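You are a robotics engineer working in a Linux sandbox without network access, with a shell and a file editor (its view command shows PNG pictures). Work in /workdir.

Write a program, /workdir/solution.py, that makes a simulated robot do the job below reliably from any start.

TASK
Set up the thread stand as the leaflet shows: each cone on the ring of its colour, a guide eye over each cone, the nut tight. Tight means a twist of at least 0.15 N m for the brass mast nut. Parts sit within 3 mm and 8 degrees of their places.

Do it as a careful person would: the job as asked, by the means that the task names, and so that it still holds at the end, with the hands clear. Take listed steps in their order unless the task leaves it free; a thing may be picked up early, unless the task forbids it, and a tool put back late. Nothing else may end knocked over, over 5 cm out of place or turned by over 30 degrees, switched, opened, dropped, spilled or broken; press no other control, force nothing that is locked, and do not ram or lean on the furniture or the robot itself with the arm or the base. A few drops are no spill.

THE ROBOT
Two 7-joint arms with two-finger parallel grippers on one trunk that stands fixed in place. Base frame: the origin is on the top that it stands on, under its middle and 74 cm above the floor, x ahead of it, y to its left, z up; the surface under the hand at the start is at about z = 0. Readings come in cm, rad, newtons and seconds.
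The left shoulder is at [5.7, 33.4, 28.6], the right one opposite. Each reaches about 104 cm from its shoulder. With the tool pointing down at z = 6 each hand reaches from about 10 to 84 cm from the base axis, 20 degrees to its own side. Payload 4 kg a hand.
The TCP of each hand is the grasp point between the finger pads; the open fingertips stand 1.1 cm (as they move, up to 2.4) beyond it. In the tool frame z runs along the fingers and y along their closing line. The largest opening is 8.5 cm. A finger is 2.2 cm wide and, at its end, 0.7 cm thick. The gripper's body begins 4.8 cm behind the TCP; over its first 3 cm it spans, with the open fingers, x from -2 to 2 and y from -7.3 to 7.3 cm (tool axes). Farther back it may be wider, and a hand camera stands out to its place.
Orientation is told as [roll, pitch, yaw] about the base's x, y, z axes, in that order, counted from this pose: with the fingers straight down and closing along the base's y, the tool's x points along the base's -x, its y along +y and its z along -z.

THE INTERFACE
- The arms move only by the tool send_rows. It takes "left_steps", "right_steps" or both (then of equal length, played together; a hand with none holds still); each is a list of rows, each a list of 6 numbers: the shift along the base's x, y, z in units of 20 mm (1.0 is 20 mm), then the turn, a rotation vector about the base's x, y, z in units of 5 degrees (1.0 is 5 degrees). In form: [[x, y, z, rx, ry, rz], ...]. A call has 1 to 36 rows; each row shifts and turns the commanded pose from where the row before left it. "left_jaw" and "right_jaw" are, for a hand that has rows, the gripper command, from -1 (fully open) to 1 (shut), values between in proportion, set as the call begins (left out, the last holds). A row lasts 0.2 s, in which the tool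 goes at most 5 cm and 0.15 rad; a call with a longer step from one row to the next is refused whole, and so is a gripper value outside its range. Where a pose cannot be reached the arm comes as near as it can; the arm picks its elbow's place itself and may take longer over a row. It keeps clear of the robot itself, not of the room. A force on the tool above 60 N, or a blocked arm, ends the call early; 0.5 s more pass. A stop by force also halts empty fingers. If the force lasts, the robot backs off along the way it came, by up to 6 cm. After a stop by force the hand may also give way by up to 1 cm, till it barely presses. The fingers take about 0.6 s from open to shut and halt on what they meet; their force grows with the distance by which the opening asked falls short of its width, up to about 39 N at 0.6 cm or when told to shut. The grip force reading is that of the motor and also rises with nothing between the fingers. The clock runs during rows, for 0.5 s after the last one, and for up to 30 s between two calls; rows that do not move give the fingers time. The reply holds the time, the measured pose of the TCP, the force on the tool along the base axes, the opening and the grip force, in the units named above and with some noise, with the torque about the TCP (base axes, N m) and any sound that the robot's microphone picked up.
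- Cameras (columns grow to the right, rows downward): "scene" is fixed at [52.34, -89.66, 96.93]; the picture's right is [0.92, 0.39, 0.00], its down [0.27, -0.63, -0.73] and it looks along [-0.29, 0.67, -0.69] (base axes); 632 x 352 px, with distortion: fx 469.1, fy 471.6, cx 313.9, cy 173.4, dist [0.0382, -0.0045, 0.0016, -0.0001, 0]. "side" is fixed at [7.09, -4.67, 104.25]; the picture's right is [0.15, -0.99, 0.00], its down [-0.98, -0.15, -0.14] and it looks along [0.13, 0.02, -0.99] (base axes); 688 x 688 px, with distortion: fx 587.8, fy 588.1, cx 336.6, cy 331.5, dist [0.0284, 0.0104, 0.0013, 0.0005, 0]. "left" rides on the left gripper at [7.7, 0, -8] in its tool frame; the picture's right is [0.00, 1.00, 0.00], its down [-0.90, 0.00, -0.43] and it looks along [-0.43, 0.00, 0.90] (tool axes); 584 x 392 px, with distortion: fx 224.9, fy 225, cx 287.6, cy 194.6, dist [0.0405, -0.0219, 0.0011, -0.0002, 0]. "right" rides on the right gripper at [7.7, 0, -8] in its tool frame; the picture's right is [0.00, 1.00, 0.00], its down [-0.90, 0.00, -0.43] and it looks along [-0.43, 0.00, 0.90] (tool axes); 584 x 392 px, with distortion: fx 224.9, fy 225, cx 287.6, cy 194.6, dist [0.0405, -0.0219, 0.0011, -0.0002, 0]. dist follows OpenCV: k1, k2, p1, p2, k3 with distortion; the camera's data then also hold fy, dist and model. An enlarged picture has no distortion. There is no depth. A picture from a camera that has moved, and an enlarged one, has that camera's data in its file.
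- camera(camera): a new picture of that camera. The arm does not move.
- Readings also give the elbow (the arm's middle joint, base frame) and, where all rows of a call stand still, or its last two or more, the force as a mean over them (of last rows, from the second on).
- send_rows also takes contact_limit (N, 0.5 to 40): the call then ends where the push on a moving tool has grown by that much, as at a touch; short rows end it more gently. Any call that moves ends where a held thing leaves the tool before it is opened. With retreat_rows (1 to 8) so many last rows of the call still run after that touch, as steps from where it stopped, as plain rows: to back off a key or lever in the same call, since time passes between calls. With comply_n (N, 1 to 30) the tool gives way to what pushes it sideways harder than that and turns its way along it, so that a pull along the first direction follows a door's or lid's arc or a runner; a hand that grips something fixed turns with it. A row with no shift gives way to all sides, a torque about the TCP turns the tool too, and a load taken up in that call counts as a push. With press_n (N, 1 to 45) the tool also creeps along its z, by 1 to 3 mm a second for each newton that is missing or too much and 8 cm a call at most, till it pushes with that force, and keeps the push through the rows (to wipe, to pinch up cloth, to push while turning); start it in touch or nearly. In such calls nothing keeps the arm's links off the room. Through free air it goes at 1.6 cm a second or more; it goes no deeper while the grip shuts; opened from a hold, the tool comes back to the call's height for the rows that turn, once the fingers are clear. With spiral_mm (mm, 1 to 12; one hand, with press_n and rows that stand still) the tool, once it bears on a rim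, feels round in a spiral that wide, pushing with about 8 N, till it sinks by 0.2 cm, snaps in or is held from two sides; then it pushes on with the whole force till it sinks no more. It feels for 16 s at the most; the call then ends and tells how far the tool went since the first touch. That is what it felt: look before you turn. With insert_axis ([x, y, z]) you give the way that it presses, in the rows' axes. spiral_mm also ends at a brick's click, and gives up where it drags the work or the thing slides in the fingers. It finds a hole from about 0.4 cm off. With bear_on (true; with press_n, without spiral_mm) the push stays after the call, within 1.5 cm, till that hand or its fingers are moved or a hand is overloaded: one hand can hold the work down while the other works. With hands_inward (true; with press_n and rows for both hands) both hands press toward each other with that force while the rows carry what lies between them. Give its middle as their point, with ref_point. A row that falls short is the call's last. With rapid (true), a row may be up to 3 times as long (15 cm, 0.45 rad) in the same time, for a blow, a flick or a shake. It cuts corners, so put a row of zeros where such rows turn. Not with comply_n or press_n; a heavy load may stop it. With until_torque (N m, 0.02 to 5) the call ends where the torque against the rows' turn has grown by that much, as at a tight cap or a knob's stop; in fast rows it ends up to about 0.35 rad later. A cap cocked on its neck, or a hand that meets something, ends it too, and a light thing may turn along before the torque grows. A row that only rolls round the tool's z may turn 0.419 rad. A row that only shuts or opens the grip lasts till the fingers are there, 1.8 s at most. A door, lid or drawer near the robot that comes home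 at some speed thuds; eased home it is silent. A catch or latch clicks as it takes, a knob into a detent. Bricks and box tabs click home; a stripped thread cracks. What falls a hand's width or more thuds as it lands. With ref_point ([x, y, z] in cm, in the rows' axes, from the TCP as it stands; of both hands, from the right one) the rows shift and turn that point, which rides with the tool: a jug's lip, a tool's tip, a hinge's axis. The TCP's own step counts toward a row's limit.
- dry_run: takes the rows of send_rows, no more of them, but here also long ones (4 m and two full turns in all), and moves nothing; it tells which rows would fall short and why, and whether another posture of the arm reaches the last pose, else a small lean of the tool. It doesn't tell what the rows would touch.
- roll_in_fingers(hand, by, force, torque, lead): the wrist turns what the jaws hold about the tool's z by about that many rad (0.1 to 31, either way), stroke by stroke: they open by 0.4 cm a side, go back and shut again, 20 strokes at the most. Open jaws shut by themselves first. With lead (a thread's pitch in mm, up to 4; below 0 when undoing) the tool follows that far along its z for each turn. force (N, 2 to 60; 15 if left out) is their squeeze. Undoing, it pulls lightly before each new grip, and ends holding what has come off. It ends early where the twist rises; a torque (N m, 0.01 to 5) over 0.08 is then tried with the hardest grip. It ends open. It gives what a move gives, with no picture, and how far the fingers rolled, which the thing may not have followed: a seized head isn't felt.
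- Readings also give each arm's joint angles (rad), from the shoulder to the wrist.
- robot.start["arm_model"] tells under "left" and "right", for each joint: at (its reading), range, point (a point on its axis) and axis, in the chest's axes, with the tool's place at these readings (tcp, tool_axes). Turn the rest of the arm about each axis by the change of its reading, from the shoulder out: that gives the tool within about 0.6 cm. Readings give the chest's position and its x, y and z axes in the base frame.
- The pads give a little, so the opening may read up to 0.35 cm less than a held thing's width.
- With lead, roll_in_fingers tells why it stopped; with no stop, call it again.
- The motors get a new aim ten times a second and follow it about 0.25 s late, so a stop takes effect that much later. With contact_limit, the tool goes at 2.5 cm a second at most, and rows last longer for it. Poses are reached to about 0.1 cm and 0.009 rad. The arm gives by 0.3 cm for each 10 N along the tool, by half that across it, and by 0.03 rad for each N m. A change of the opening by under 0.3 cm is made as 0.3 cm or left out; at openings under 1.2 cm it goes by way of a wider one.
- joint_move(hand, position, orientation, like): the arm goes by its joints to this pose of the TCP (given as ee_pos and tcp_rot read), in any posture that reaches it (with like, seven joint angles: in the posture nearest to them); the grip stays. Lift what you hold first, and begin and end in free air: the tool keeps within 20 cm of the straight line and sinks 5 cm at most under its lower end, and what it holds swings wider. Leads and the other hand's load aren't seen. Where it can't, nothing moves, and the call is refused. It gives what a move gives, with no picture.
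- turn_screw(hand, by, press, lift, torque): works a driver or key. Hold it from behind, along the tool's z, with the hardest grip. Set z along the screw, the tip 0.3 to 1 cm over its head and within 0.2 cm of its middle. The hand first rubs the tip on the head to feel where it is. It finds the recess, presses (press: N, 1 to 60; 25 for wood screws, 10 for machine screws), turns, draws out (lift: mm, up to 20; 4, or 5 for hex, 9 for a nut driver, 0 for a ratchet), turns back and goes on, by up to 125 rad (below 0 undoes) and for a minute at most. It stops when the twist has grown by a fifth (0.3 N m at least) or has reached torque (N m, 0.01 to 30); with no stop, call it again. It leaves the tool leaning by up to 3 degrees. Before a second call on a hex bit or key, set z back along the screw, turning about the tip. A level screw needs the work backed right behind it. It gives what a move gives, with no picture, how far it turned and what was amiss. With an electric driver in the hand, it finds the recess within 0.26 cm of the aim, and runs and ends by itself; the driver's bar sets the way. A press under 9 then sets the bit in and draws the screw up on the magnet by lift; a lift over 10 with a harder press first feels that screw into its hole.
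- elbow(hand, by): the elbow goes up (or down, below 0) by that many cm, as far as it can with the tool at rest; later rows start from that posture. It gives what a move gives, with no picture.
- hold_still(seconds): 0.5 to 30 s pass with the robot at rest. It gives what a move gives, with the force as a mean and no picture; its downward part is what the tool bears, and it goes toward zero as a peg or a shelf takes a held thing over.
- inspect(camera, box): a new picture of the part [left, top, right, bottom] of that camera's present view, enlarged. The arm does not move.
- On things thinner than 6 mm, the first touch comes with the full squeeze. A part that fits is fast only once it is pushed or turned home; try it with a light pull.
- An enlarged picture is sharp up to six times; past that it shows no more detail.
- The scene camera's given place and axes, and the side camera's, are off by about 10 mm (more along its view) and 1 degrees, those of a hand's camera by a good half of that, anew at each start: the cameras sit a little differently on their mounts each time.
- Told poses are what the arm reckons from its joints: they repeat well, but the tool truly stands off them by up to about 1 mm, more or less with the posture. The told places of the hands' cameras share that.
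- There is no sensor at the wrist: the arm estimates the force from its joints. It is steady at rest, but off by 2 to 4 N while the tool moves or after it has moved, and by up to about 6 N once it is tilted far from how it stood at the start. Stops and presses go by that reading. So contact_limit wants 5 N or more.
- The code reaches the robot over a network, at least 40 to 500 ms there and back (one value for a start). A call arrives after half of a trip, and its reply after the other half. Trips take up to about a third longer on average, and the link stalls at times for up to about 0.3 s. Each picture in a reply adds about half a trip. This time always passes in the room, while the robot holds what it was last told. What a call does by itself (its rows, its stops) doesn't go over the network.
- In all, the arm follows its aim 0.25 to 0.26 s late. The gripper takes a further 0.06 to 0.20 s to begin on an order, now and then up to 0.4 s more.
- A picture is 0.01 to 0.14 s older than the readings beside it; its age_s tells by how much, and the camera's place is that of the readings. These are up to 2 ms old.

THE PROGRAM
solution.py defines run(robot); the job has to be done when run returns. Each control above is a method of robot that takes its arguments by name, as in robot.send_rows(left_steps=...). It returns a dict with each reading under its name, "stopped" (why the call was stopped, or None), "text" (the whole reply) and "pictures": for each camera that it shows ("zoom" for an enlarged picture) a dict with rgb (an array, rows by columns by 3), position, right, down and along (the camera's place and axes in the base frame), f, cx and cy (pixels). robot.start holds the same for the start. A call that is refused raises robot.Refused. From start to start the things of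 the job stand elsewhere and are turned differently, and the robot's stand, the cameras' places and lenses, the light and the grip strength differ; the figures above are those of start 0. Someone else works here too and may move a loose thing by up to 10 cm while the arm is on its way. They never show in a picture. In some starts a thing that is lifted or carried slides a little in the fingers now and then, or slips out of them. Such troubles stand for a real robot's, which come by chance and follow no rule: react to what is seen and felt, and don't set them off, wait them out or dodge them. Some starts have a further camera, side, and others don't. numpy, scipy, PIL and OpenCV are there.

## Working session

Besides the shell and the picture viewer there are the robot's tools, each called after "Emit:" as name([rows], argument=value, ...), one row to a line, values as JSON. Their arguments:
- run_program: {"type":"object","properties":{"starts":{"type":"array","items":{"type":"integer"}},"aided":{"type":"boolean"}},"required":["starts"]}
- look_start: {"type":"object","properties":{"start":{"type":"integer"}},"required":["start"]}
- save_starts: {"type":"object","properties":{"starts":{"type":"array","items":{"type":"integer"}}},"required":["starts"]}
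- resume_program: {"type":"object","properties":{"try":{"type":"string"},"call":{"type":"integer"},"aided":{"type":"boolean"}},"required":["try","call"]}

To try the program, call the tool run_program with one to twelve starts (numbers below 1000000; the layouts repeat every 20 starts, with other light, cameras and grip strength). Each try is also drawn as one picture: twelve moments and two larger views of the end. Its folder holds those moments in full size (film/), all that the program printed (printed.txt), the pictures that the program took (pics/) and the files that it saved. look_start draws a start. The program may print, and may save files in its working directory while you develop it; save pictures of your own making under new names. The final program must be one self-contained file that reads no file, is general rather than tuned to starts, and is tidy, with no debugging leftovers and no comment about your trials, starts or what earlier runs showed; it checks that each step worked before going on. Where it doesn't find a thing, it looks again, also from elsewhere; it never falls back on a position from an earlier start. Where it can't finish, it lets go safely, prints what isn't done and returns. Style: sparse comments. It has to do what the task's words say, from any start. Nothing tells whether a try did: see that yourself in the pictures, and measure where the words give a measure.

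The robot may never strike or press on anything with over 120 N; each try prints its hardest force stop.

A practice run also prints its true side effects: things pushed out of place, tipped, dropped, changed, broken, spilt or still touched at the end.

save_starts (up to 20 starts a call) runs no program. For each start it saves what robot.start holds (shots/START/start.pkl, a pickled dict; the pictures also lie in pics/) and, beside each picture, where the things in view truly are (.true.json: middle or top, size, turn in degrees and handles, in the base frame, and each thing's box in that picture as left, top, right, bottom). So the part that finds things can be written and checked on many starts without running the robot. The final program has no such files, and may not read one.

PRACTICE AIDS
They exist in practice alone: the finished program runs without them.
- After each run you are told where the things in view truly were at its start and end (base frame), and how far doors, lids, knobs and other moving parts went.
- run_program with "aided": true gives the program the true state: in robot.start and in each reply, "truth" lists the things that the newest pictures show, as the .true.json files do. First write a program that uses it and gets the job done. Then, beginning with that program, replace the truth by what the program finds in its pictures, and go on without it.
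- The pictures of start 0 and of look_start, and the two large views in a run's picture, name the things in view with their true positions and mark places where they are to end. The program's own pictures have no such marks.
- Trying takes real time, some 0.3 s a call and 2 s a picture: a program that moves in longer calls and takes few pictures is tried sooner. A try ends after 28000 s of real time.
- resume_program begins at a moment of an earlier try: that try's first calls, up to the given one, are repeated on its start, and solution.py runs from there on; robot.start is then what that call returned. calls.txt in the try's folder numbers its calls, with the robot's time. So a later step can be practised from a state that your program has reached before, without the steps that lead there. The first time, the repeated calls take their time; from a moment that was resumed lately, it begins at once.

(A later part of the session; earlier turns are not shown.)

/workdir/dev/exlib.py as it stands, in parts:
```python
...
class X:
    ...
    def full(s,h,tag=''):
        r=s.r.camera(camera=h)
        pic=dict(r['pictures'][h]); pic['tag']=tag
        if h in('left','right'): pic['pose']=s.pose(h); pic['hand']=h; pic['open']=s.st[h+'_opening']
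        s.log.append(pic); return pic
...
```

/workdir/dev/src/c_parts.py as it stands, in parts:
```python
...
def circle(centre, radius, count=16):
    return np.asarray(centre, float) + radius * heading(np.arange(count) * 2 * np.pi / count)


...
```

```bash
cd /workdir; grep -v "move .*o [0-9.]*  $" runs/012_start0/dbg.txt | cut -c1-260 | sed -n 1,200p
```

```text
leaflet [49.43,-10.38,-0.08] 1.74 true-err [0.78, 0.85, -0.06]
  mount left [-0.13,-0.2,-1.18] [-0.67,10.,0.56] 4 spread 0.19 #4 c18 true-err [-0.08, 0.04, 0.0] 0.4
rings ['blue', 'red', 'yellow']
lookout left 31 18 ['block', 'cone', 'guide', 'holder', 'nut', 'washer']
  fit cone yellow [38.81,17.21,0.] yaw 0.000 match 0.98 #5 c28 true-err [0.01, 0.01, 0.0]
  fit cone red [41.49,-12.54,0.] yaw 0.000 match 0.93 #6 c29 true-err [-0.01, -0.04, 0.0]
  fit cone blue [38.39,25.8,0.] yaw 0.000 match 1.00 #7 c30 true-err [-0.01, -0.0, 0.0]
  fit cone green [43.,-22.06,0.] yaw 0.000 match 0.89 #8 c31 true-err [1.5, -9.56, 0.0]
  fit block  [41.33,-3.47,0.] yaw -0.804 match 0.66 #9 c32
  fit holder  [22.96,-13.94,0.] yaw 0.000 match 0.88 #10 c33 true-err [-0.04, -0.04, 0.0]
  fit holder  [11.6,-7.07,0.] yaw 0.000 match 0.85 #11 c34 true-err [0.0, 0.03, 0.0]
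  fit holder  [22.28,-36.59,0.] yaw 0.000 match 0.93 #12 c35 true-err [-0.02, -0.09, 0.0]
  fit nut  [26.84,15.7,0.] yaw 0.000 match 1.00 #13 c36 true-err [-0.06, 0.0, 0.03]
  fit washer  [24.76,34.54,0.] yaw 0.000 match 1.00 #14 c37 true-err [-0.04, -0.06, 0.0]
  fit washer  [45.36,-25.34,0.] yaw 0.000 match 0.00 #14 c38 true-err [35.16, -35.14, 0.0]
  fit washer  [38.9,63.44,0.] yaw 0.000 match 0.18 #15 c39 true-err [14.1, 28.84, 0.0]
lookout left 25 19 ['guide', 'washer']
  fit washer  [10.14,9.82,0.] yaw 0.000 match 0.97 #16 c48 true-err [-0.06, 0.02, 0.0]
  fit washer  [0.59,21.92,0.] yaw 0.000 match 1.00 #17 c49 true-err [-0.01, 0.02, 0.0]
  mount right [-0.53,-0.13,-0.96] [-8.11,3.35,-2.12] 4 spread 0.11 #21 c63 true-err [-0.12, -0.03, 0.0] 0.4
lookout right 31 18 ['guide']
  fit guide  [32.04,-22.51,0.] yaw -0.015 match 1.00 #22 c72 true-err [-1.46, -0.01, -0.0] 0.1
leaflet [48.76,-10.23,-0.1] 1.88 true-err [0.11, 1.0, -0.08]
STEP washer 89.3 c76 real 65
pick washer [10.14,9.82,0.] right [0.,270.] cost 1.5
  fit washer  [10.1,9.79,0.] yaw 0.000 match 0.97 #23 c79 true-err [-0.1, -0.01, 0.0]
  fit washer  [10.13,9.75,0.] yaw 0.000 match 1.00 #24 c82 true-err [-0.07, -0.05, 0.0]
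  gripped 4.93 2.5
  fit base  [26.35,0.19,0.01] yaw 0.006 match 0.99 #25 c89 true-err [-0.15, -0.01, 0.01] 0.3
  hold washer [-0.05,0.03,-0.01] [3.85,6.46,-0.] match 0.94 #26 c90 true-err [-0.13, -0.08, 0.09]
  fit base  [26.38,0.17,0.01] yaw 0.007 match 0.90 #27 c93 true-err [-0.12, -0.03, 0.01] 0.4
  hold washer [-0.04,0.01,0.06] [2.55,5.18,0.] match 0.92 #28 c94 true-err [-0.11, -0.08, 0.06]
  inserted: short -0.14 F [-0.6,0.1,6.1]
  peek seated #29 c97 [('washer', [31.9, 0.3, 1.8], 16.0)]
  fit washer  [31.79,0.21,1.43] yaw 0.007 match 0.93 #30 c100 true-err [-0.11, -0.09, 0.03]
STEP washer 139.2 c100 real 96
pick washer [24.76,34.54,0.] right [8.,255.] cost 2.1
  fit washer  [24.71,34.51,0.] yaw 0.000 match 1.00 #31 c103 true-err [-0.09, -0.09, 0.0]
  fit washer  [24.7,34.49,0.] yaw 0.000 match 1.00 #32 c106 true-err [-0.1, -0.11, 0.0]
  gripped 4.83 3.1
  fit base  [26.39,0.17,0.01] yaw 0.007 match 0.98 #33 c113 true-err [-0.11, -0.03, 0.01] 0.4
  hold washer [-0.11,-0.03,-0.02] [-2.83,2.32,-0.] match 0.94 #34 c114 true-err [-0.04, -0.09, -0.02]
  fit base  [26.38,0.18,0.02] yaw 0.006 match 0.92 #35 c117 true-err [-0.12, -0.02, 0.02] 0.3
  hold washer [0.05,-0.02,0.07] [1.52,2.67,0.] match 0.90 #36 c118 true-err [-0.04, -0.05, -0.02]
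    move right [23.73,4.85,3.49,-1.43,0.13] miss [0.01,0.04,0.24] [-3.7,-2.52,2.37] F [0.8,-1.2,1.7] o 4.83 stopped in row 19 (right hand): the force on the tool changed by as much as was asked; the commanded pose now lies on the row's line, as far along as th
  inserted: short -0.06 F [0.8,-1.2,1.7]
  peek seated #37 c121 [('washer', [23.7, 4.9, 1.8], 52.0)]
  fit washer  [23.7,4.87,1.38] yaw 0.006 match 0.97 #38 c124 true-err [-0.0, -0.03, -0.02]
STEP washer 179.8 c124 real 123
pick washer [0.59,21.92,0.] right [22.,307.5] cost 9.3
pick washer [0.59,21.92,0.] right [29.,307.5] cost 9.4
  fit washer  [0.56,21.88,0.] yaw 0.000 match 0.99 #39 c127 true-err [-0.04, -0.02, 0.0]
  fit washer  [0.55,21.89,0.] yaw 0.000 match 1.00 #40 c130 true-err [-0.05, -0.01, 0.0]
    move right [0.84,21.54,2.51,-0.92,0.51] miss [0.01,-0.01,-0.01] [-3.33,1.86,0.38] F [0.6,0.1,0.3] o 4.99 stopped in row 3 (right hand): the held thing left the tool; the commanded pose is now the measured one 
  gripped 4.99 2.8
    move right [0.85,21.53,6.,-0.92,0.5] miss [0.01,-0.05,-2.41] [-2.13,2.78,0.] F [0.1,0.1,0.9] o 4.83 stopped in row 2 (right hand): the held thing left the tool; the commanded pose is now the measured one 
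  fit base  [26.38,0.18,-0.] yaw 0.008 match 0.94 #41 c137 true-err [-0.12, -0.02, -0.0] 0.4
  hold washer [-0.36,-0.13,-0.01] [0.85,-1.06,-0.] match 0.16 #42 c138 true-err [-0.16, -9.74, 12.05]
  hold washer [-0.09,-0.4,-0.24] [6.55,285.25,-0.97] match 0.17 #43 c138 true-err [-7.9, -5.19, 11.81]
  fit base  [26.37,0.18,0.03] yaw 0.008 match 0.88 #44 c141 true-err [-0.13, -0.02, 0.03] 0.4
  hold washer [-0.44,-0.21,0.08] [4.86,-25.37,0.] match 0.32 #45 c142 true-err [-0.34, -9.85, 5.06]
  hold washer [-0.72,-0.13,-0.09] [-2.35,310.22,0.37] match 0.50 #46 c142 true-err [-0.51, -9.86, 4.87]
    move right [24.11,-4.27,3.63,0.53,0.5] miss [-0.03,0.03,0.18] [-1.51,-0.89,0.21] F [1.1,0.7,0.1] o 4.83 stopped in row 19 (right hand): the force on the tool changed by as much as was asked; the commanded pose now lies on the row's line, as far along as th
  inserted: short -0.12 F [1.1,0.7,0.1]
  peek seated #47 c145 []
  fit washer  [24.29,-4.12,1.45] yaw 0.008 match 0.10 #48 c148 true-err [-7.61, -4.42, 0.05]
STEP holder 221.5 c148 real 147
pick holder [11.6,-7.07,0.] right [0.,187.5] cost 2.8
  fit holder  [11.51,-7.12,0.] yaw 0.000 match 0.94 #49 c151 true-err [-0.09, -0.02, 0.0]
  fit holder  [11.5,-7.13,0.] yaw 0.000 match 0.90 #50 c154 true-err [-0.1, -0.03, 0.0]
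  gripped 3.55 35.1
  fit base  [26.36,0.2,0.01] yaw 0.005 match 0.94 #51 c161 true-err [-0.14, -0.0, 0.01] 0.3
  hold holder [0.,-0.11,-0.02] [-7.32,7.76,0.] match 1.00 #52 c162 true-err [-0.06, -0.09, 0.07]
  fit base  [26.38,0.16,0.02] yaw 0.006 match 0.97 #53 c165 true-err [-0.12, -0.04, 0.02] 0.3
  hold holder [-0.02,0.06,-0.08] [1.42,-2.97,-0.] match 1.00 #54 c166 true-err [-0.06, -0.02, 0.03]
  inserted: short -0.01 F [-1.9,-1.1,6.2]
  peek seated #55 c169 [('washer', [31.9, 0.3, 1.8], 16.0), ('holder', [31.9, 0.3, 3.9], -160.0)]
  fit holder  [31.8,0.17,2.22] yaw 0.006 match 0.94 #56 c172 true-err [-0.1, -0.03, 0.02]
STEP holder 263.2 c172 real 175
pick holder [22.96,-13.94,0.] right [0.,270.] cost 2.4
  fit holder  [22.91,-13.98,0.] yaw 0.000 match 0.89 #57 c175 true-err [-0.09, -0.08, 0.0]
  fit holder  [22.92,-13.96,0.] yaw 0.000 match 0.90 #58 c178 true-err [-0.08, -0.06, 0.0]
  gripped 3.55 36.2
  fit base  [26.41,0.19,0.01] yaw 0.006 match 0.95 #59 c185 true-err [-0.09, -0.01, 0.01] 0.4
  hold holder [-0.04,-0.09,0.04] [1.57,2.83,0.] match 0.92 #60 c186 true-err [-0.03, -0.04, -0.02]
  fit base  [26.39,0.2,0.03] yaw 0.006 match 0.95 #61 c189 true-err [-0.11, -0.0, 0.03] 0.4
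  hold holder [-0.03,0.03,0.06] [-0.26,1.04,0.] match 0.88 #62 c190 true-err [-0.05, -0.02, 0.04]
    move right [23.7,4.83,5.36,-1.3,-0.] miss [-0.01,0.01,0.37] [0.84,0.23,2.29] F [-0.9,-0.5,1.4] o 3.55 stopped in row 16 (right hand): the force on the tool changed by as much as was asked; the commanded pose now lies on the row's line, as far along as the 
  inserted: short 0.07 F [-0.9,-0.5,1.4]
  peek seated #63 c193 [('holder', [23.7, 4.9, 3.9], 39.0), ('washer', [23.8, 4.9, 1.8], 52.0)]
  fit holder  [23.63,4.81,2.2] yaw 0.006 match 0.95 #64 c196 true-err [-0.07, -0.09, 0.0]
STEP holder 301.4 c196 real 202
pick holder [22.28,-36.59,0.] left [15.,67.5] cost 4.9
  fit holder  [22.27,-36.49,0.] yaw 0.000 match 0.94 #65 c202 true-err [-0.03, 0.01, 0.0]
  fit holder  [22.24,-36.51,0.] yaw 0.000 match 0.95 #66 c205 true-err [-0.06, -0.01, 0.0]
  gripped 3.47 33.
  fit base  [26.42,0.22,0.04] yaw 0.007 match 0.96 #67 c212 true-err [-0.08, 0.02, 0.04] 0.4
  hold holder [-0.05,0.05,-0.33] [-4.92,-3.25,0.] match 0.94 #68 c213 true-err [-0.03, 0.0, 0.0]
  fit base  [26.42,0.23,0.05] yaw 0.007 match 0.86 #69 c216 true-err [-0.08, 0.03, 0.05] 0.4
  hold holder [0.06,0.03,-0.03] [1.16,0.83,-0.] match 0.96 #70 c217 true-err [-0.02, 0.02, -0.01]
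  inserted: short -0.29 F [1.5,-0.8,-0.2]
  peek seated #71 c220 [('holder', [23.8, -4.5, 3.7], 156.0)]
  fit holder  [23.74,-4.47,1.41] yaw 0.007 match 0.94 #72 c223 true-err [-0.06, 0.03, 0.01]
STEP blue cone 358.3 c223 real 240
pick cone [38.39,25.8,0.] left [0.,120.] cost 0.4
  fit cone blue [38.37,25.81,0.] yaw 0.000 match 0.99 #73 c226 true-err [-0.03, 0.01, 0.0]
  fit cone blue [38.35,25.82,0.] yaw 0.000 match 0.93 #74 c229 true-err [-0.05, 0.02, 0.0]
  gripped 4.8 36.8
  fit base  [26.42,0.24,-0.] yaw 0.007 match 0.98 #75 c236 true-err [-0.08, 0.04, -0.0] 0.4
  hold cone [-0.01,0.04,0.03] [-1.42,0.01,0.] match 0.74 #76 c237 true-err [-0.05, -0.03, 0.02]
  fit base  [26.41,0.21,0.] yaw 0.007 match 0.95 #77 c240 true-err [-0.09, 0.01, 0.0] 0.4
  hold cone [-0.03,0.05,0.06] [-0.12,1.26,0.] match 0.71 #78 c241 true-err [-0.08, 0.04, 0.01]
    move left [31.86,0.3,9.97,1.71,-0.01] miss [0.03,0.01,0.37] [-1.25,-0.17,-0.86] F [0.4,-0.6,0.2] o 4.8 stopped in row 17 (left hand): the force on the tool changed by as much as was asked; the commanded pose now lies on the row's line, as far along as the 
  inserted: short 0.07 F [0.4,-0.6,0.2]
  peek seated #79 c244 [('washer', [31.9, 0.3, 1.8], 16.0), ('holder', [31.9, 0.2, 3.9], -160.0), ('d cone', [31.9, 0.3, 7.2], -126.0)]
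  fit cone blue [31.82,0.27,2.2] yaw 0.007 match 1.00 #80 c247 true-err [-0.08, -0.03, -0.0]
STEP red cone 397.9 c247 real 270
pick cone [41.49,-12.54,0.] left [0.,135.] cost 0.5
  fit cone red [41.47,-12.49,0.] yaw 0.000 match 0.97 #81 c250 true-err [-0.03, 0.01, 0.0]
  fit cone red [41.45,-12.5,0.] yaw 0.000 match 0.99 #82 c253 true-err [-0.05, -0.0, 0.0]
  gripped 4.8 35.3
  fit base  [26.44,0.21,-0.02] yaw 0.007 match 1.00 #83 c260 true-err [-0.06, 0.01, -0.02] 0.4
  hold cone [-0.02,-0.01,0.08] [0.78,-1.83,-0.] match 0.78 #84 c261 true-err [-0.02, -0.01, 0.05]
  fit base  [26.41,0.23,-0.02] yaw 0.007 match 1.00 #85 c264 true-err [-0.09, 0.03, -0.02] 0.4
  hold cone [0.03,0.03,-0.07] [-0.42,-0.24,-0.] match 0.76 #86 c265 true-err [-0.06, -0.01, 0.02]
    move left [23.69,4.92,10.02,2.23,-0.] miss [0.01,-0.03,0.33] [-4.33,-0.84,0.81] F [0.,-0.7,1.] o 4.8 stopped in row 17 (left hand): the force on the tool changed by as much as was asked; the commanded pose now lies on the row's line, as far along as the to
  inserted: short 0.03 F [0.,-0.7,1.]
  peek seated #87 c268 [('holder', [23.7, 4.8, 3.9], 39.0), ('washer', [23.7, 4.9, 1.8], 52.0), ('d cone', [23.7, 4.8, 7.2], 83.0)]
  fit cone red [23.69,4.83,2.17] yaw 0.007 match 0.98 #88 c271 true-err [-0.01, 0.03, -0.03]
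STEP yellow cone 437.9 c271 real 302
pick cone [38.81,17.21,0.] left [0.,112.5] cost 0.3
  fit cone yellow [38.75,17.23,0.] yaw 0.000 match 0.98 #89 c274 true-err [-0.05, 0.03, 0.0]
  fit cone yellow [38.75,17.2,0.] yaw 0.000 match 0.92 #90 c277 true-err [-0.05, 0.0, 0.0]
  gripped 4.64 38.2
  fit base  [26.42,0.23,0.03] yaw 0.007 match 1.00 #91 c284 true-err [-0.08, 0.03, 0.03] 0.4
  hold cone [0.01,0.14,0.05] [-2.46,-0.64,-0.] match 0.87 #92 c285 true-err [-0.06, -0.03, -0.0]
  fit base  [26.41,0.23,0.03] yaw 0.007 match 1.00 #93 c288 true-err [-0.09, 0.03, 0.03] 0.4
  hold cone [-0.01,-0.06,-0.01] [-0.17,0.05,-0.] match 0.91 #94 c289 true-err [-0.1, -0.0, 0.01]
  inserted: short -0.25 F [1.,-0.9,-0.1]
  peek seated #95 c292 [('holder', [23.8, -4.5, 3.1], 157.0), ('d cone', [23.8, -4.5, 7.0], 38.0)]
  fit cone yellow [23.71,-4.45,1.38] yaw 0.007 match 0.92 #96 c295 true-err [-0.09, 0.05, -0.02]
STEP mast 476.8 c295 real 326
  fit mast  [41.26,-3.44,0.8] yaw -0.018 match 1.00 #97 c298 true-err [-0.04, 0.06, 0.02] -0.0
pick mast [41.26,-3.44,0.8] left [0.,119.] cost 0.4
  gripped 1.2 38.4
  fit base  [26.42,0.24,-0.02] yaw 0.007 match 0.99 #98 c309 true-err [-0.08, 0.04, -0.02] 0.4
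  hold mast [-0.09,0.05,0.05] [1.25,-19.17,0.01] match 0.85 #99 c311 true-err [0.12, -0.21, 0.06] 0.1
  fit base  [26.43,0.22,-0.] yaw 0.007 match 1.00 #100 c314 true-err [-0.07, 0.02, -0.0] 0.4
  hold mast [0.04,-0.02,-0.03] [-0.99,0.48,-0.] match 0.86 #101 c316 true-err [0.02, -0.14, -0.03] 0.4
    move left [26.28,0.56,17.14,2.1,0.02] miss [0.06,-0.04,0.34] [-0.06,3.44,0.05] F [-0.4,-1.8,0.9] o 1.2 stopped in row 14 (left hand): the force on the tool changed by as much as was asked; the commanded pose now lies on the row's line, as far along as the 
  inserted: short 0.04 F [-0.4,-1.8,0.9]
  peek seated #102 c319 [('d base', [26.5, 0.2, 2.7], -90.0), ('d mast', [26.4, 0.3, 10.7], -90.0)]
  fit mast  [26.42,0.19,1.53] yaw 0.012 match 0.83 #103 c322 true-err [-0.08, -0.01, 0.15] 0.7
STEP guide 518.2 c322 real 364
pick guide [32.04,-22.51,0.] left [0.,134.12] cost 2.0
  fit guide  [32.09,-22.49,0.] yaw -0.015 match 0.99 #104 c325 true-err [-1.41, 0.01, -0.0] 0.1
  fit guide  [32.1,-22.51,0.] yaw -0.014 match 0.96 #105 c328 true-err [-1.4, -0.01, -0.0] 0.2
  gripped 2.69 37.
  fit mast  [26.42,0.21,1.44] yaw 0.007 match 1.00 #106 c337 true-err [-0.08, 0.01, 0.06] 0.4
  hold guide [0.02,-0.01,-0.02] [0.52,-0.84,6.33] match 0.98 #107 c338 true-err [-1.41, 0.02, 0.04] 0.3
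  hold guide [-0.01,-0.03,0.04] [-0.06,2.28,-0.08] match 0.95 #108 c341 true-err [-1.41, -0.08, -0.0] 0.4
    move left [26.45,0.24,20.22,2.36,0.] miss [-0.02,-0.07,0.3] [2.36,-0.46,-0.35] F [0.2,-0.7,-0.4] o 2.64 stopped in row 14 (left hand): the force on the tool changed by as much as was asked; the commanded pose now lies on the row's line, as far along as the
  inserted: short -0.00 F [0.2,-0.7,-0.4]
  peek seated #109 c344 [('d base', [26.5, 0.2, 2.7], -90.0), ('d mast', [26.5, 0.2, 10.7], -90.0), (' guide', [27.8, 0.2, 18.2], -90.0)]
  fit guide  [26.39,0.22,17.39] yaw 0.009 match 0.95 #110 c347 true-err [-1.41, 0.02, -0.01] 0.5
STEP nut 557.6 c347 real 395
pick nut [26.84,15.7,0.] left [0.,150.] cost 1.4
  fit nut  [26.79,15.73,0.] yaw 0.000 match 1.00 #111 c350 true-err [-0.11, 0.03, 0.03]
  fit nut  [26.79,15.69,0.] yaw 0.000 match 0.94 #112 c353 true-err [-0.11, -0.01, 0.03]
  gripped 2.53 38.4
  fit guide  [26.38,0.2,17.44] yaw 0.009 match 0.93 #113 c362 true-err [-1.42, 0.0, 0.04] 0.5
  hold nut [-0.14,0.05,0.05] [-2.9,-5.17,0.] match 0.97 #114 c363 true-err [-0.08, -0.03, 0.02]
  hold nut [0.1,0.05,0.01] [-1.06,-1.66,0.] match 0.99 #115 c366 true-err [-0.03, -0.06, -0.01]
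    move left [26.4,0.33,22.38,2.23,0.01] miss [0.05,-0.02,0.14] [-2.93,0.26,-2.09] F [0.5,-1.9,0.9] o 2.53 stopped in row 4 (left hand): the force on the tool changed by as much as was asked; the commanded pose now lies on the row's line, as far along as the 
  inserted: short -0.16 F [0.5,-1.9,0.9]
  peek seated #116 c369 [('d base', [26.5, 0.2, 2.7], -90.0), ('d mast', [26.5, 0.2, 10.7], -89.0), (' guide', [27.8, 0.2, 18.2], -89.0), ('st nut', [26.5, 0.2, 20.3], -8.0)]
  roll t: 653.7
left_ee_pos: [26.48, 0.35, 22.24]
left_tcp_rot: [-0.009, -0.016, -0.564]
left_contact_force: [1.8, -0.8, 1.5]
left_mean force: [1.75, -0.64, 1.45]
left_wrist_torque: [0.07, 0.13, 0.11]
left_opening: 3.84
left_grasp_force: 0.0
left_joint angles: [0.412, 0.368, -0.792, 1.822, 0.3, 1.058, 2.389]
left_elbow: [19.79, 27.81, 68.0]
right_ee_pos: [23.29, -58.11, 41.94]
right_tcp_rot: [-0.005, -0.002, 2.885]
right_contact_force: [2.1, 0.1, 0.2]
right_mean force: [2.03, -0.01, 0.18]
right_wrist_torque: [-0.05, 0.26, 0.0]
right_opening: 4.77
right_grasp_force: 0.0
right_joint angles: [-0.133, -0.054, 0.798, 1.536, 0.037, 1.648, 0.675]
right_elbow: [4.11, -33.51, 70.61]
chest position: [-0.0, 0.01, 28.58]
chest axes: [[1.0, 0.0, 0.0], [0.0, 1.0, 0.0], [0.0, 0.0, 1.0]]
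fingers rolled: 15.359
strokes: 6
  peek rolled #117 c371 [('d base', [26.5, 0.2, 2.7], -90.0), ('d mast', [26.5, 0.2, 10.7], -94.0), (' guide', [27.8, 0.1, 18.2], -95.0), ('st nut', [26.5, 0.2, 20.1], -164.0)]
```

View /workdir/start0/pics/000_scene.png

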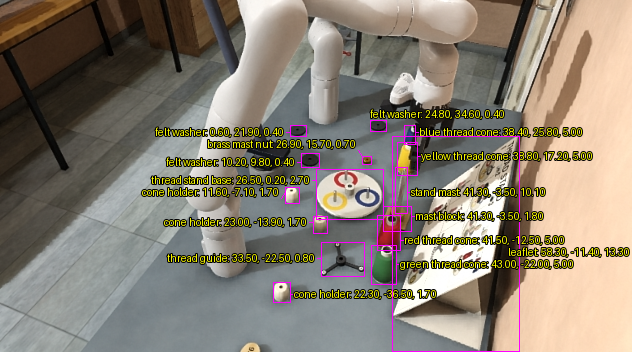

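```bash
cd /workdir; grep -v "move .*o [0-9.]*  $" runs/012_start0/dbg.txt | cut -c1-260 | sed -n '200,300p' | grep -v "^right_\|^chest\|joint\|elbow"; ls pics shots | head -50; python3 - <<'E'
import json,glob
f=sorted(glob.glob('/workdir/shots/0/pics/*.true.json')+glob.glob('/workdir/shots/0/*.true.json'))
print(f)
for t in json.load(open(f[-1]))[:3] if isinstance(json.load(open(f[-1])),list) else [json.load(open(f[-1]))]: print(t)
E
```

```text
  peek rolled #117 c371 [('d base', [26.5, 0.2, 2.7], -90.0), ('d mast', [26.5, 0.2, 10.7], -94.0), (' guide', [27.8, 0.1, 18.2], -95.0), ('st nut', [26.5, 0.2, 20.1], -164.0)]
  roll t: 715.8
left_ee_pos: [26.44, 0.32, 22.16]
left_tcp_rot: [0.009, -0.011, -1.785]
left_contact_force: [0.6, -0.8, -0.2]
left_mean force: [0.64, -0.83, -0.13]
left_wrist_torque: [0.03, 0.08, -0.04]
left_opening: 3.84
left_grasp_force: 0.1
fingers rolled: 13.788
strokes: 5
  peek rolled #118 c373 [('d base', [26.5, 0.2, 2.7], -90.0), ('d mast', [26.5, 0.2, 10.7], -94.0), (' guide', [27.8, 0.1, 18.2], -95.0), ('st nut', [26.5, 0.2, 19.9], 125.0)]
  roll t: 768.6
left_ee_pos: [26.37, 0.31, 22.1]
left_tcp_rot: [-0.026, -0.005, -0.297]
left_contact_force: [0.6, 0.2, 0.3]
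left_mean force: [0.53, 0.14, 0.27]
left_wrist_torque: [-0.05, 0.0, 0.02]
left_opening: 3.84
left_grasp_force: 0.0
fingers rolled: 8.762
strokes: 5
stopped: the twist at the wrist rose to the torque asked for
  peek rolled #119 c375 [('d base', [26.5, 0.2, 2.7], -90.0), ('d mast', [26.5, 0.2, 10.7], -95.0), (' guide', [27.8, 0.1, 18.2], -97.0), ('st nut', [26.5, 0.2, 19.7], -26.0)]
  fit nut  [26.42,0.28,19.06] yaw 0.009 match 0.94 #120 c378 true-err [-0.08, 0.08, 0.09]
pics:

shots:
0
1
10
11
12
13
14
15
16
17
18
19
2
3
4
5
6
7
8
9
['/workdir/shots/0/pics/000_left.true.json', '/workdir/shots/0/pics/000_right.true.json', '/workdir/shots/0/pics/000_scene.true.json', '/workdir/shots/0/pics/000_side.true.json']
{'time_s': 0.0, 'things': [{'name': 'thread stand base', 'centre': [26.5, 0.2, 2.7], 'size': [18.8, 18.8, 5.4], 'yaw': -90.0, 'tilt': 0, 'foot_top_z': [0.0, 5.4], 'box': [276, 244, 380, 347]}, {'name': 'felt washer', 'centre': [10.2, 9.8, 0.4], 'size': [5.4, 5.4, 0.8], 'yaw': 77.0, 'tilt': 0, 'foot_top_z': [0.0, 0.8], 'box': [245, 361, 276, 391]}, {'name': 'cone holder', 'centre': [23.0, -13.9, 1.7], 'size': [3.7, 3.7, 3.4], 'yaw': 24.0, 'tilt': 0, 'foot_top_z': [0.0, 3.4], 'box': [392, 315, 413, 336]}, {'name': 'felt washer', 'centre': [24.8, 34.6, 0.4], 'size': [5.4, 5.4, 0.8], 'yaw': 28.0, 'tilt': 0, 'foot_top_z': [0.0, 0.8], 'box': [126, 261, 156, 291]}, {'name': 'cone holder', 'centre': [11.6, -7.1, 1.7], 'size': [3.7, 3.7, 3.4], 'yaw': -178.0, 'tilt': 0, 'foot_top_z': [0.0, 3.4], 'box': [345, 372, 365, 393]}, {'name': 'felt washer', 'centre': [0.6, 21.9, 0.4], 'size': [5.4, 5.4, 0.8], 'yaw': 103.0, 'tilt': 0, 'foot_top_z': [0.0, 0.8], 'box': [168, 403, 200, 435]}, {'name': 'cone holder', 'centre': [22.3, -36.5, 1.7], 'size': [3.7, 3.7, 3.4], 'yaw': 140.0, 'tilt':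 0, 'foot_top_z': [0.0, 3.4], 'box': [515, 339, 540, 360]}, {'name': 'blue thread cone', 'centre': [38.4, 25.8, 5.0], 'size': [5.7, 5.7, 10.0], 'yaw': -104.0, 'tilt': 0, 'foot_top_z': [0.0, 10.0], 'box': [178, 184, 217, 226]}, {'name': 'red thread cone', 'centre': [41.5, -12.5, 5.0], 'size': [5.7, 5.7, 10.0], 'yaw': 90.0, 'tilt': 0, 'foot_top_z': [0.0, 10.0], 'box': [393, 201, 427, 242]}, {'name': 'yellow thread cone', 'centre': [38.8, 17.2, 5.0], 'size': [5.7, 5.7, 10.0], 'yaw': 83.0, 'tilt': 0, 'foot_top_z': [0.0, 10.0], 'box': [228, 190, 263, 231]}, {'name': 'stand mast', 'centre': [41.3, -3.5, 10.1], 'size': [1.2, 1.4, 18.6], 'yaw': -91.0, 'tilt': 0, 'foot_top_z': [0.8, 19.5], 'box': [357, 179, 369, 220]}, {'name': 'thread guide', 'centre': [33.5, -22.5, 0.8], 'size': [10.7, 9.6, 1.6], 'yaw': -91.0, 'tilt': 0, 'foot_top_z': [0.0, 1.6], 'box': [424, 252, 483, 308]}, {'name': 'brass mast nut', 'centre': [26.9, 15.7, 0.7], 'size': [2.6, 2.6, 1.4], 'yaw': 12.0, 'tilt': 0, 'foot_top_z': [0.0, 1.5], 'box': [237, 272, 252, 287]}, {'name': 'leaflet', 'centre': [58.3, -11.4, 13.3], 'size': [42.0, 19.3, 26.5], 'yaw': -91.0, 'tilt': 0, 'foot_top_z': [0.0, 26.5], 'box': [296, -2, 561, 209]}, {'name': 'green thread cone', 'centre': [43.0, -22.0, 5.0], 'size': [5.7, 5.7, 10.0], 'yaw': 90.0, 'tilt': 0, 'foot_top_z': [0.0, 10.0], 'box': [446, 200, 483, 242]}, {'name': 'mast block', 'centre': [41.3, -3.5, 1.8], 'size': [6.5, 6.5, 3.6], 'yaw': -91.0, 'tilt': 0, 'foot_top_z': [0.0, 3.6], 'box': [340, 201, 380, 241]}]}
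```

View /workdir/runs/012_start0/film.png

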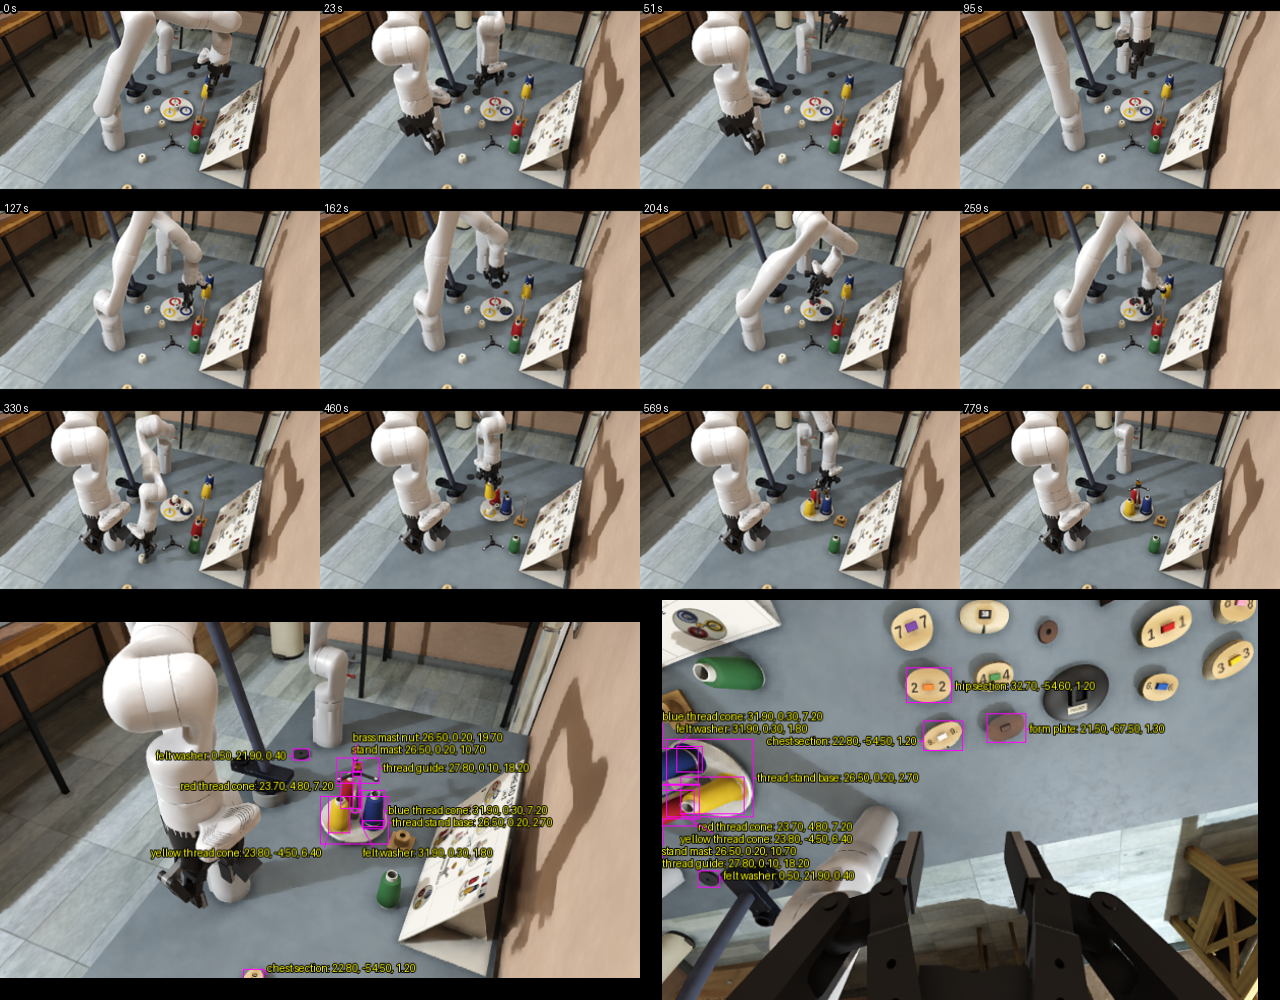

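```bash
cd /workdir; cat > dev/layouts.py <<'E'
import json,glob,numpy as np,cv2,sys
def layout(n):
    out=[]
    for f in glob.glob('/workdir/shots/%d/pics/*.true.json'%n):
        for t in json.load(open(f))['things']:
            if not any(o['name']==t['name'] and np.hypot(*np.subtract(o['centre'],t['centre'])[:2])<0.5 for o in out): out.append(t)
    return out
if __name__=='__main__':
    S=2.2; W=int(170*S);H=int(100*S)
    im=np.full((H*5,W*4,3),255,np.uint8)
    col={'washer':(60,60,60),'holder':(0,160,160),'red':(0,0,255),'blue':(255,0,0),'yellow':(0,200,255),'green':(0,160,0),'guide':(160,0,160),'nut':(0,120,255),'block':(30,90,150),'base':(180,180,180),'stand mast':(0,0,0)}
    for n in range(20):
        ox,oy=(n%4)*W,(n//4)*H
        P=lambda x,y:(int(ox+(85-y)*S),int(oy+(78-x)*S))
        cv2.rectangle(im,(ox,oy),(ox+W,oy+H),(0,0,0),1); cv2.putText(im,str(n),(ox+4,oy+16),0,.6,(0,0,0),2)
        for x,y,r in((0,0,5.6),(6,33,5),(6,-33,5)): cv2.circle(im,P(x,y),int(r*S),(120,120,120),1)
        L=layout(n)
        for t in L:
            c=next((v for k,v in col.items() if k in t['name']),None)
            x,y=t['centre'][:2]
            if c is None or t['name']=='leaflet':
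                a=np.radians(t['yaw']); u=np.array([np.cos(a),np.sin(a)])*t['size'][0]/2; v=np.array([-np.sin(a),np.cos(a)])*t['size'][1]/2
                cv2.polylines(im,[np.array([P(*(np.array([x,y])+i*u+j*v)) for i,j in((1,1),(1,-1),(-1,-1),(-1,1))])],True,(255,150,0) if t['name']=='leaflet' else (200,200,255),1)
            else: cv2.circle(im,P(x,y),max(2,int(max(t['size'][:2])/2*S)),c,-1 if 'guide' not in t['name'] else 2)
        names=[t['name'] for t in L]
        print(n,'w',names.count('felt washer'),'h',names.count('cone holder'),'c',sum('thread cone' in k for k in names),[k for k in ('stand mast','thread guide','brass mast nut') if k not in names], [t['name'] for t in L if t['tilt']>5])
    cv2.imwrite('/tmp/a.png',im)
E
python3 dev/layouts.py
```

```text
0 w 3 h 3 c 4 [] []
1 w 3 h 3 c 4 [] []
2 w 3 h 3 c 4 [] []
3 w 3 h 3 c 4 [] []
4 w 3 h 3 c 4 [] []
5 w 3 h 3 c 4 [] []
6 w 3 h 3 c 4 [] []
7 w 3 h 3 c 4 [] []
8 w 3 h 3 c 4 [] []
9 w 3 h 3 c 4 [] []
10 w 3 h 3 c 4 [] []
11 w 3 h 3 c 4 [] []
12 w 3 h 3 c 4 [] []
13 w 3 h 3 c 4 [] []
14 w 3 h 3 c 4 [] []
15 w 3 h 3 c 4 [] []
16 w 3 h 3 c 4 [] []
17 w 3 h 3 c 4 [] []
18 w 3 h 3 c 4 [] []
19 w 3 h 3 c 4 [] []
```

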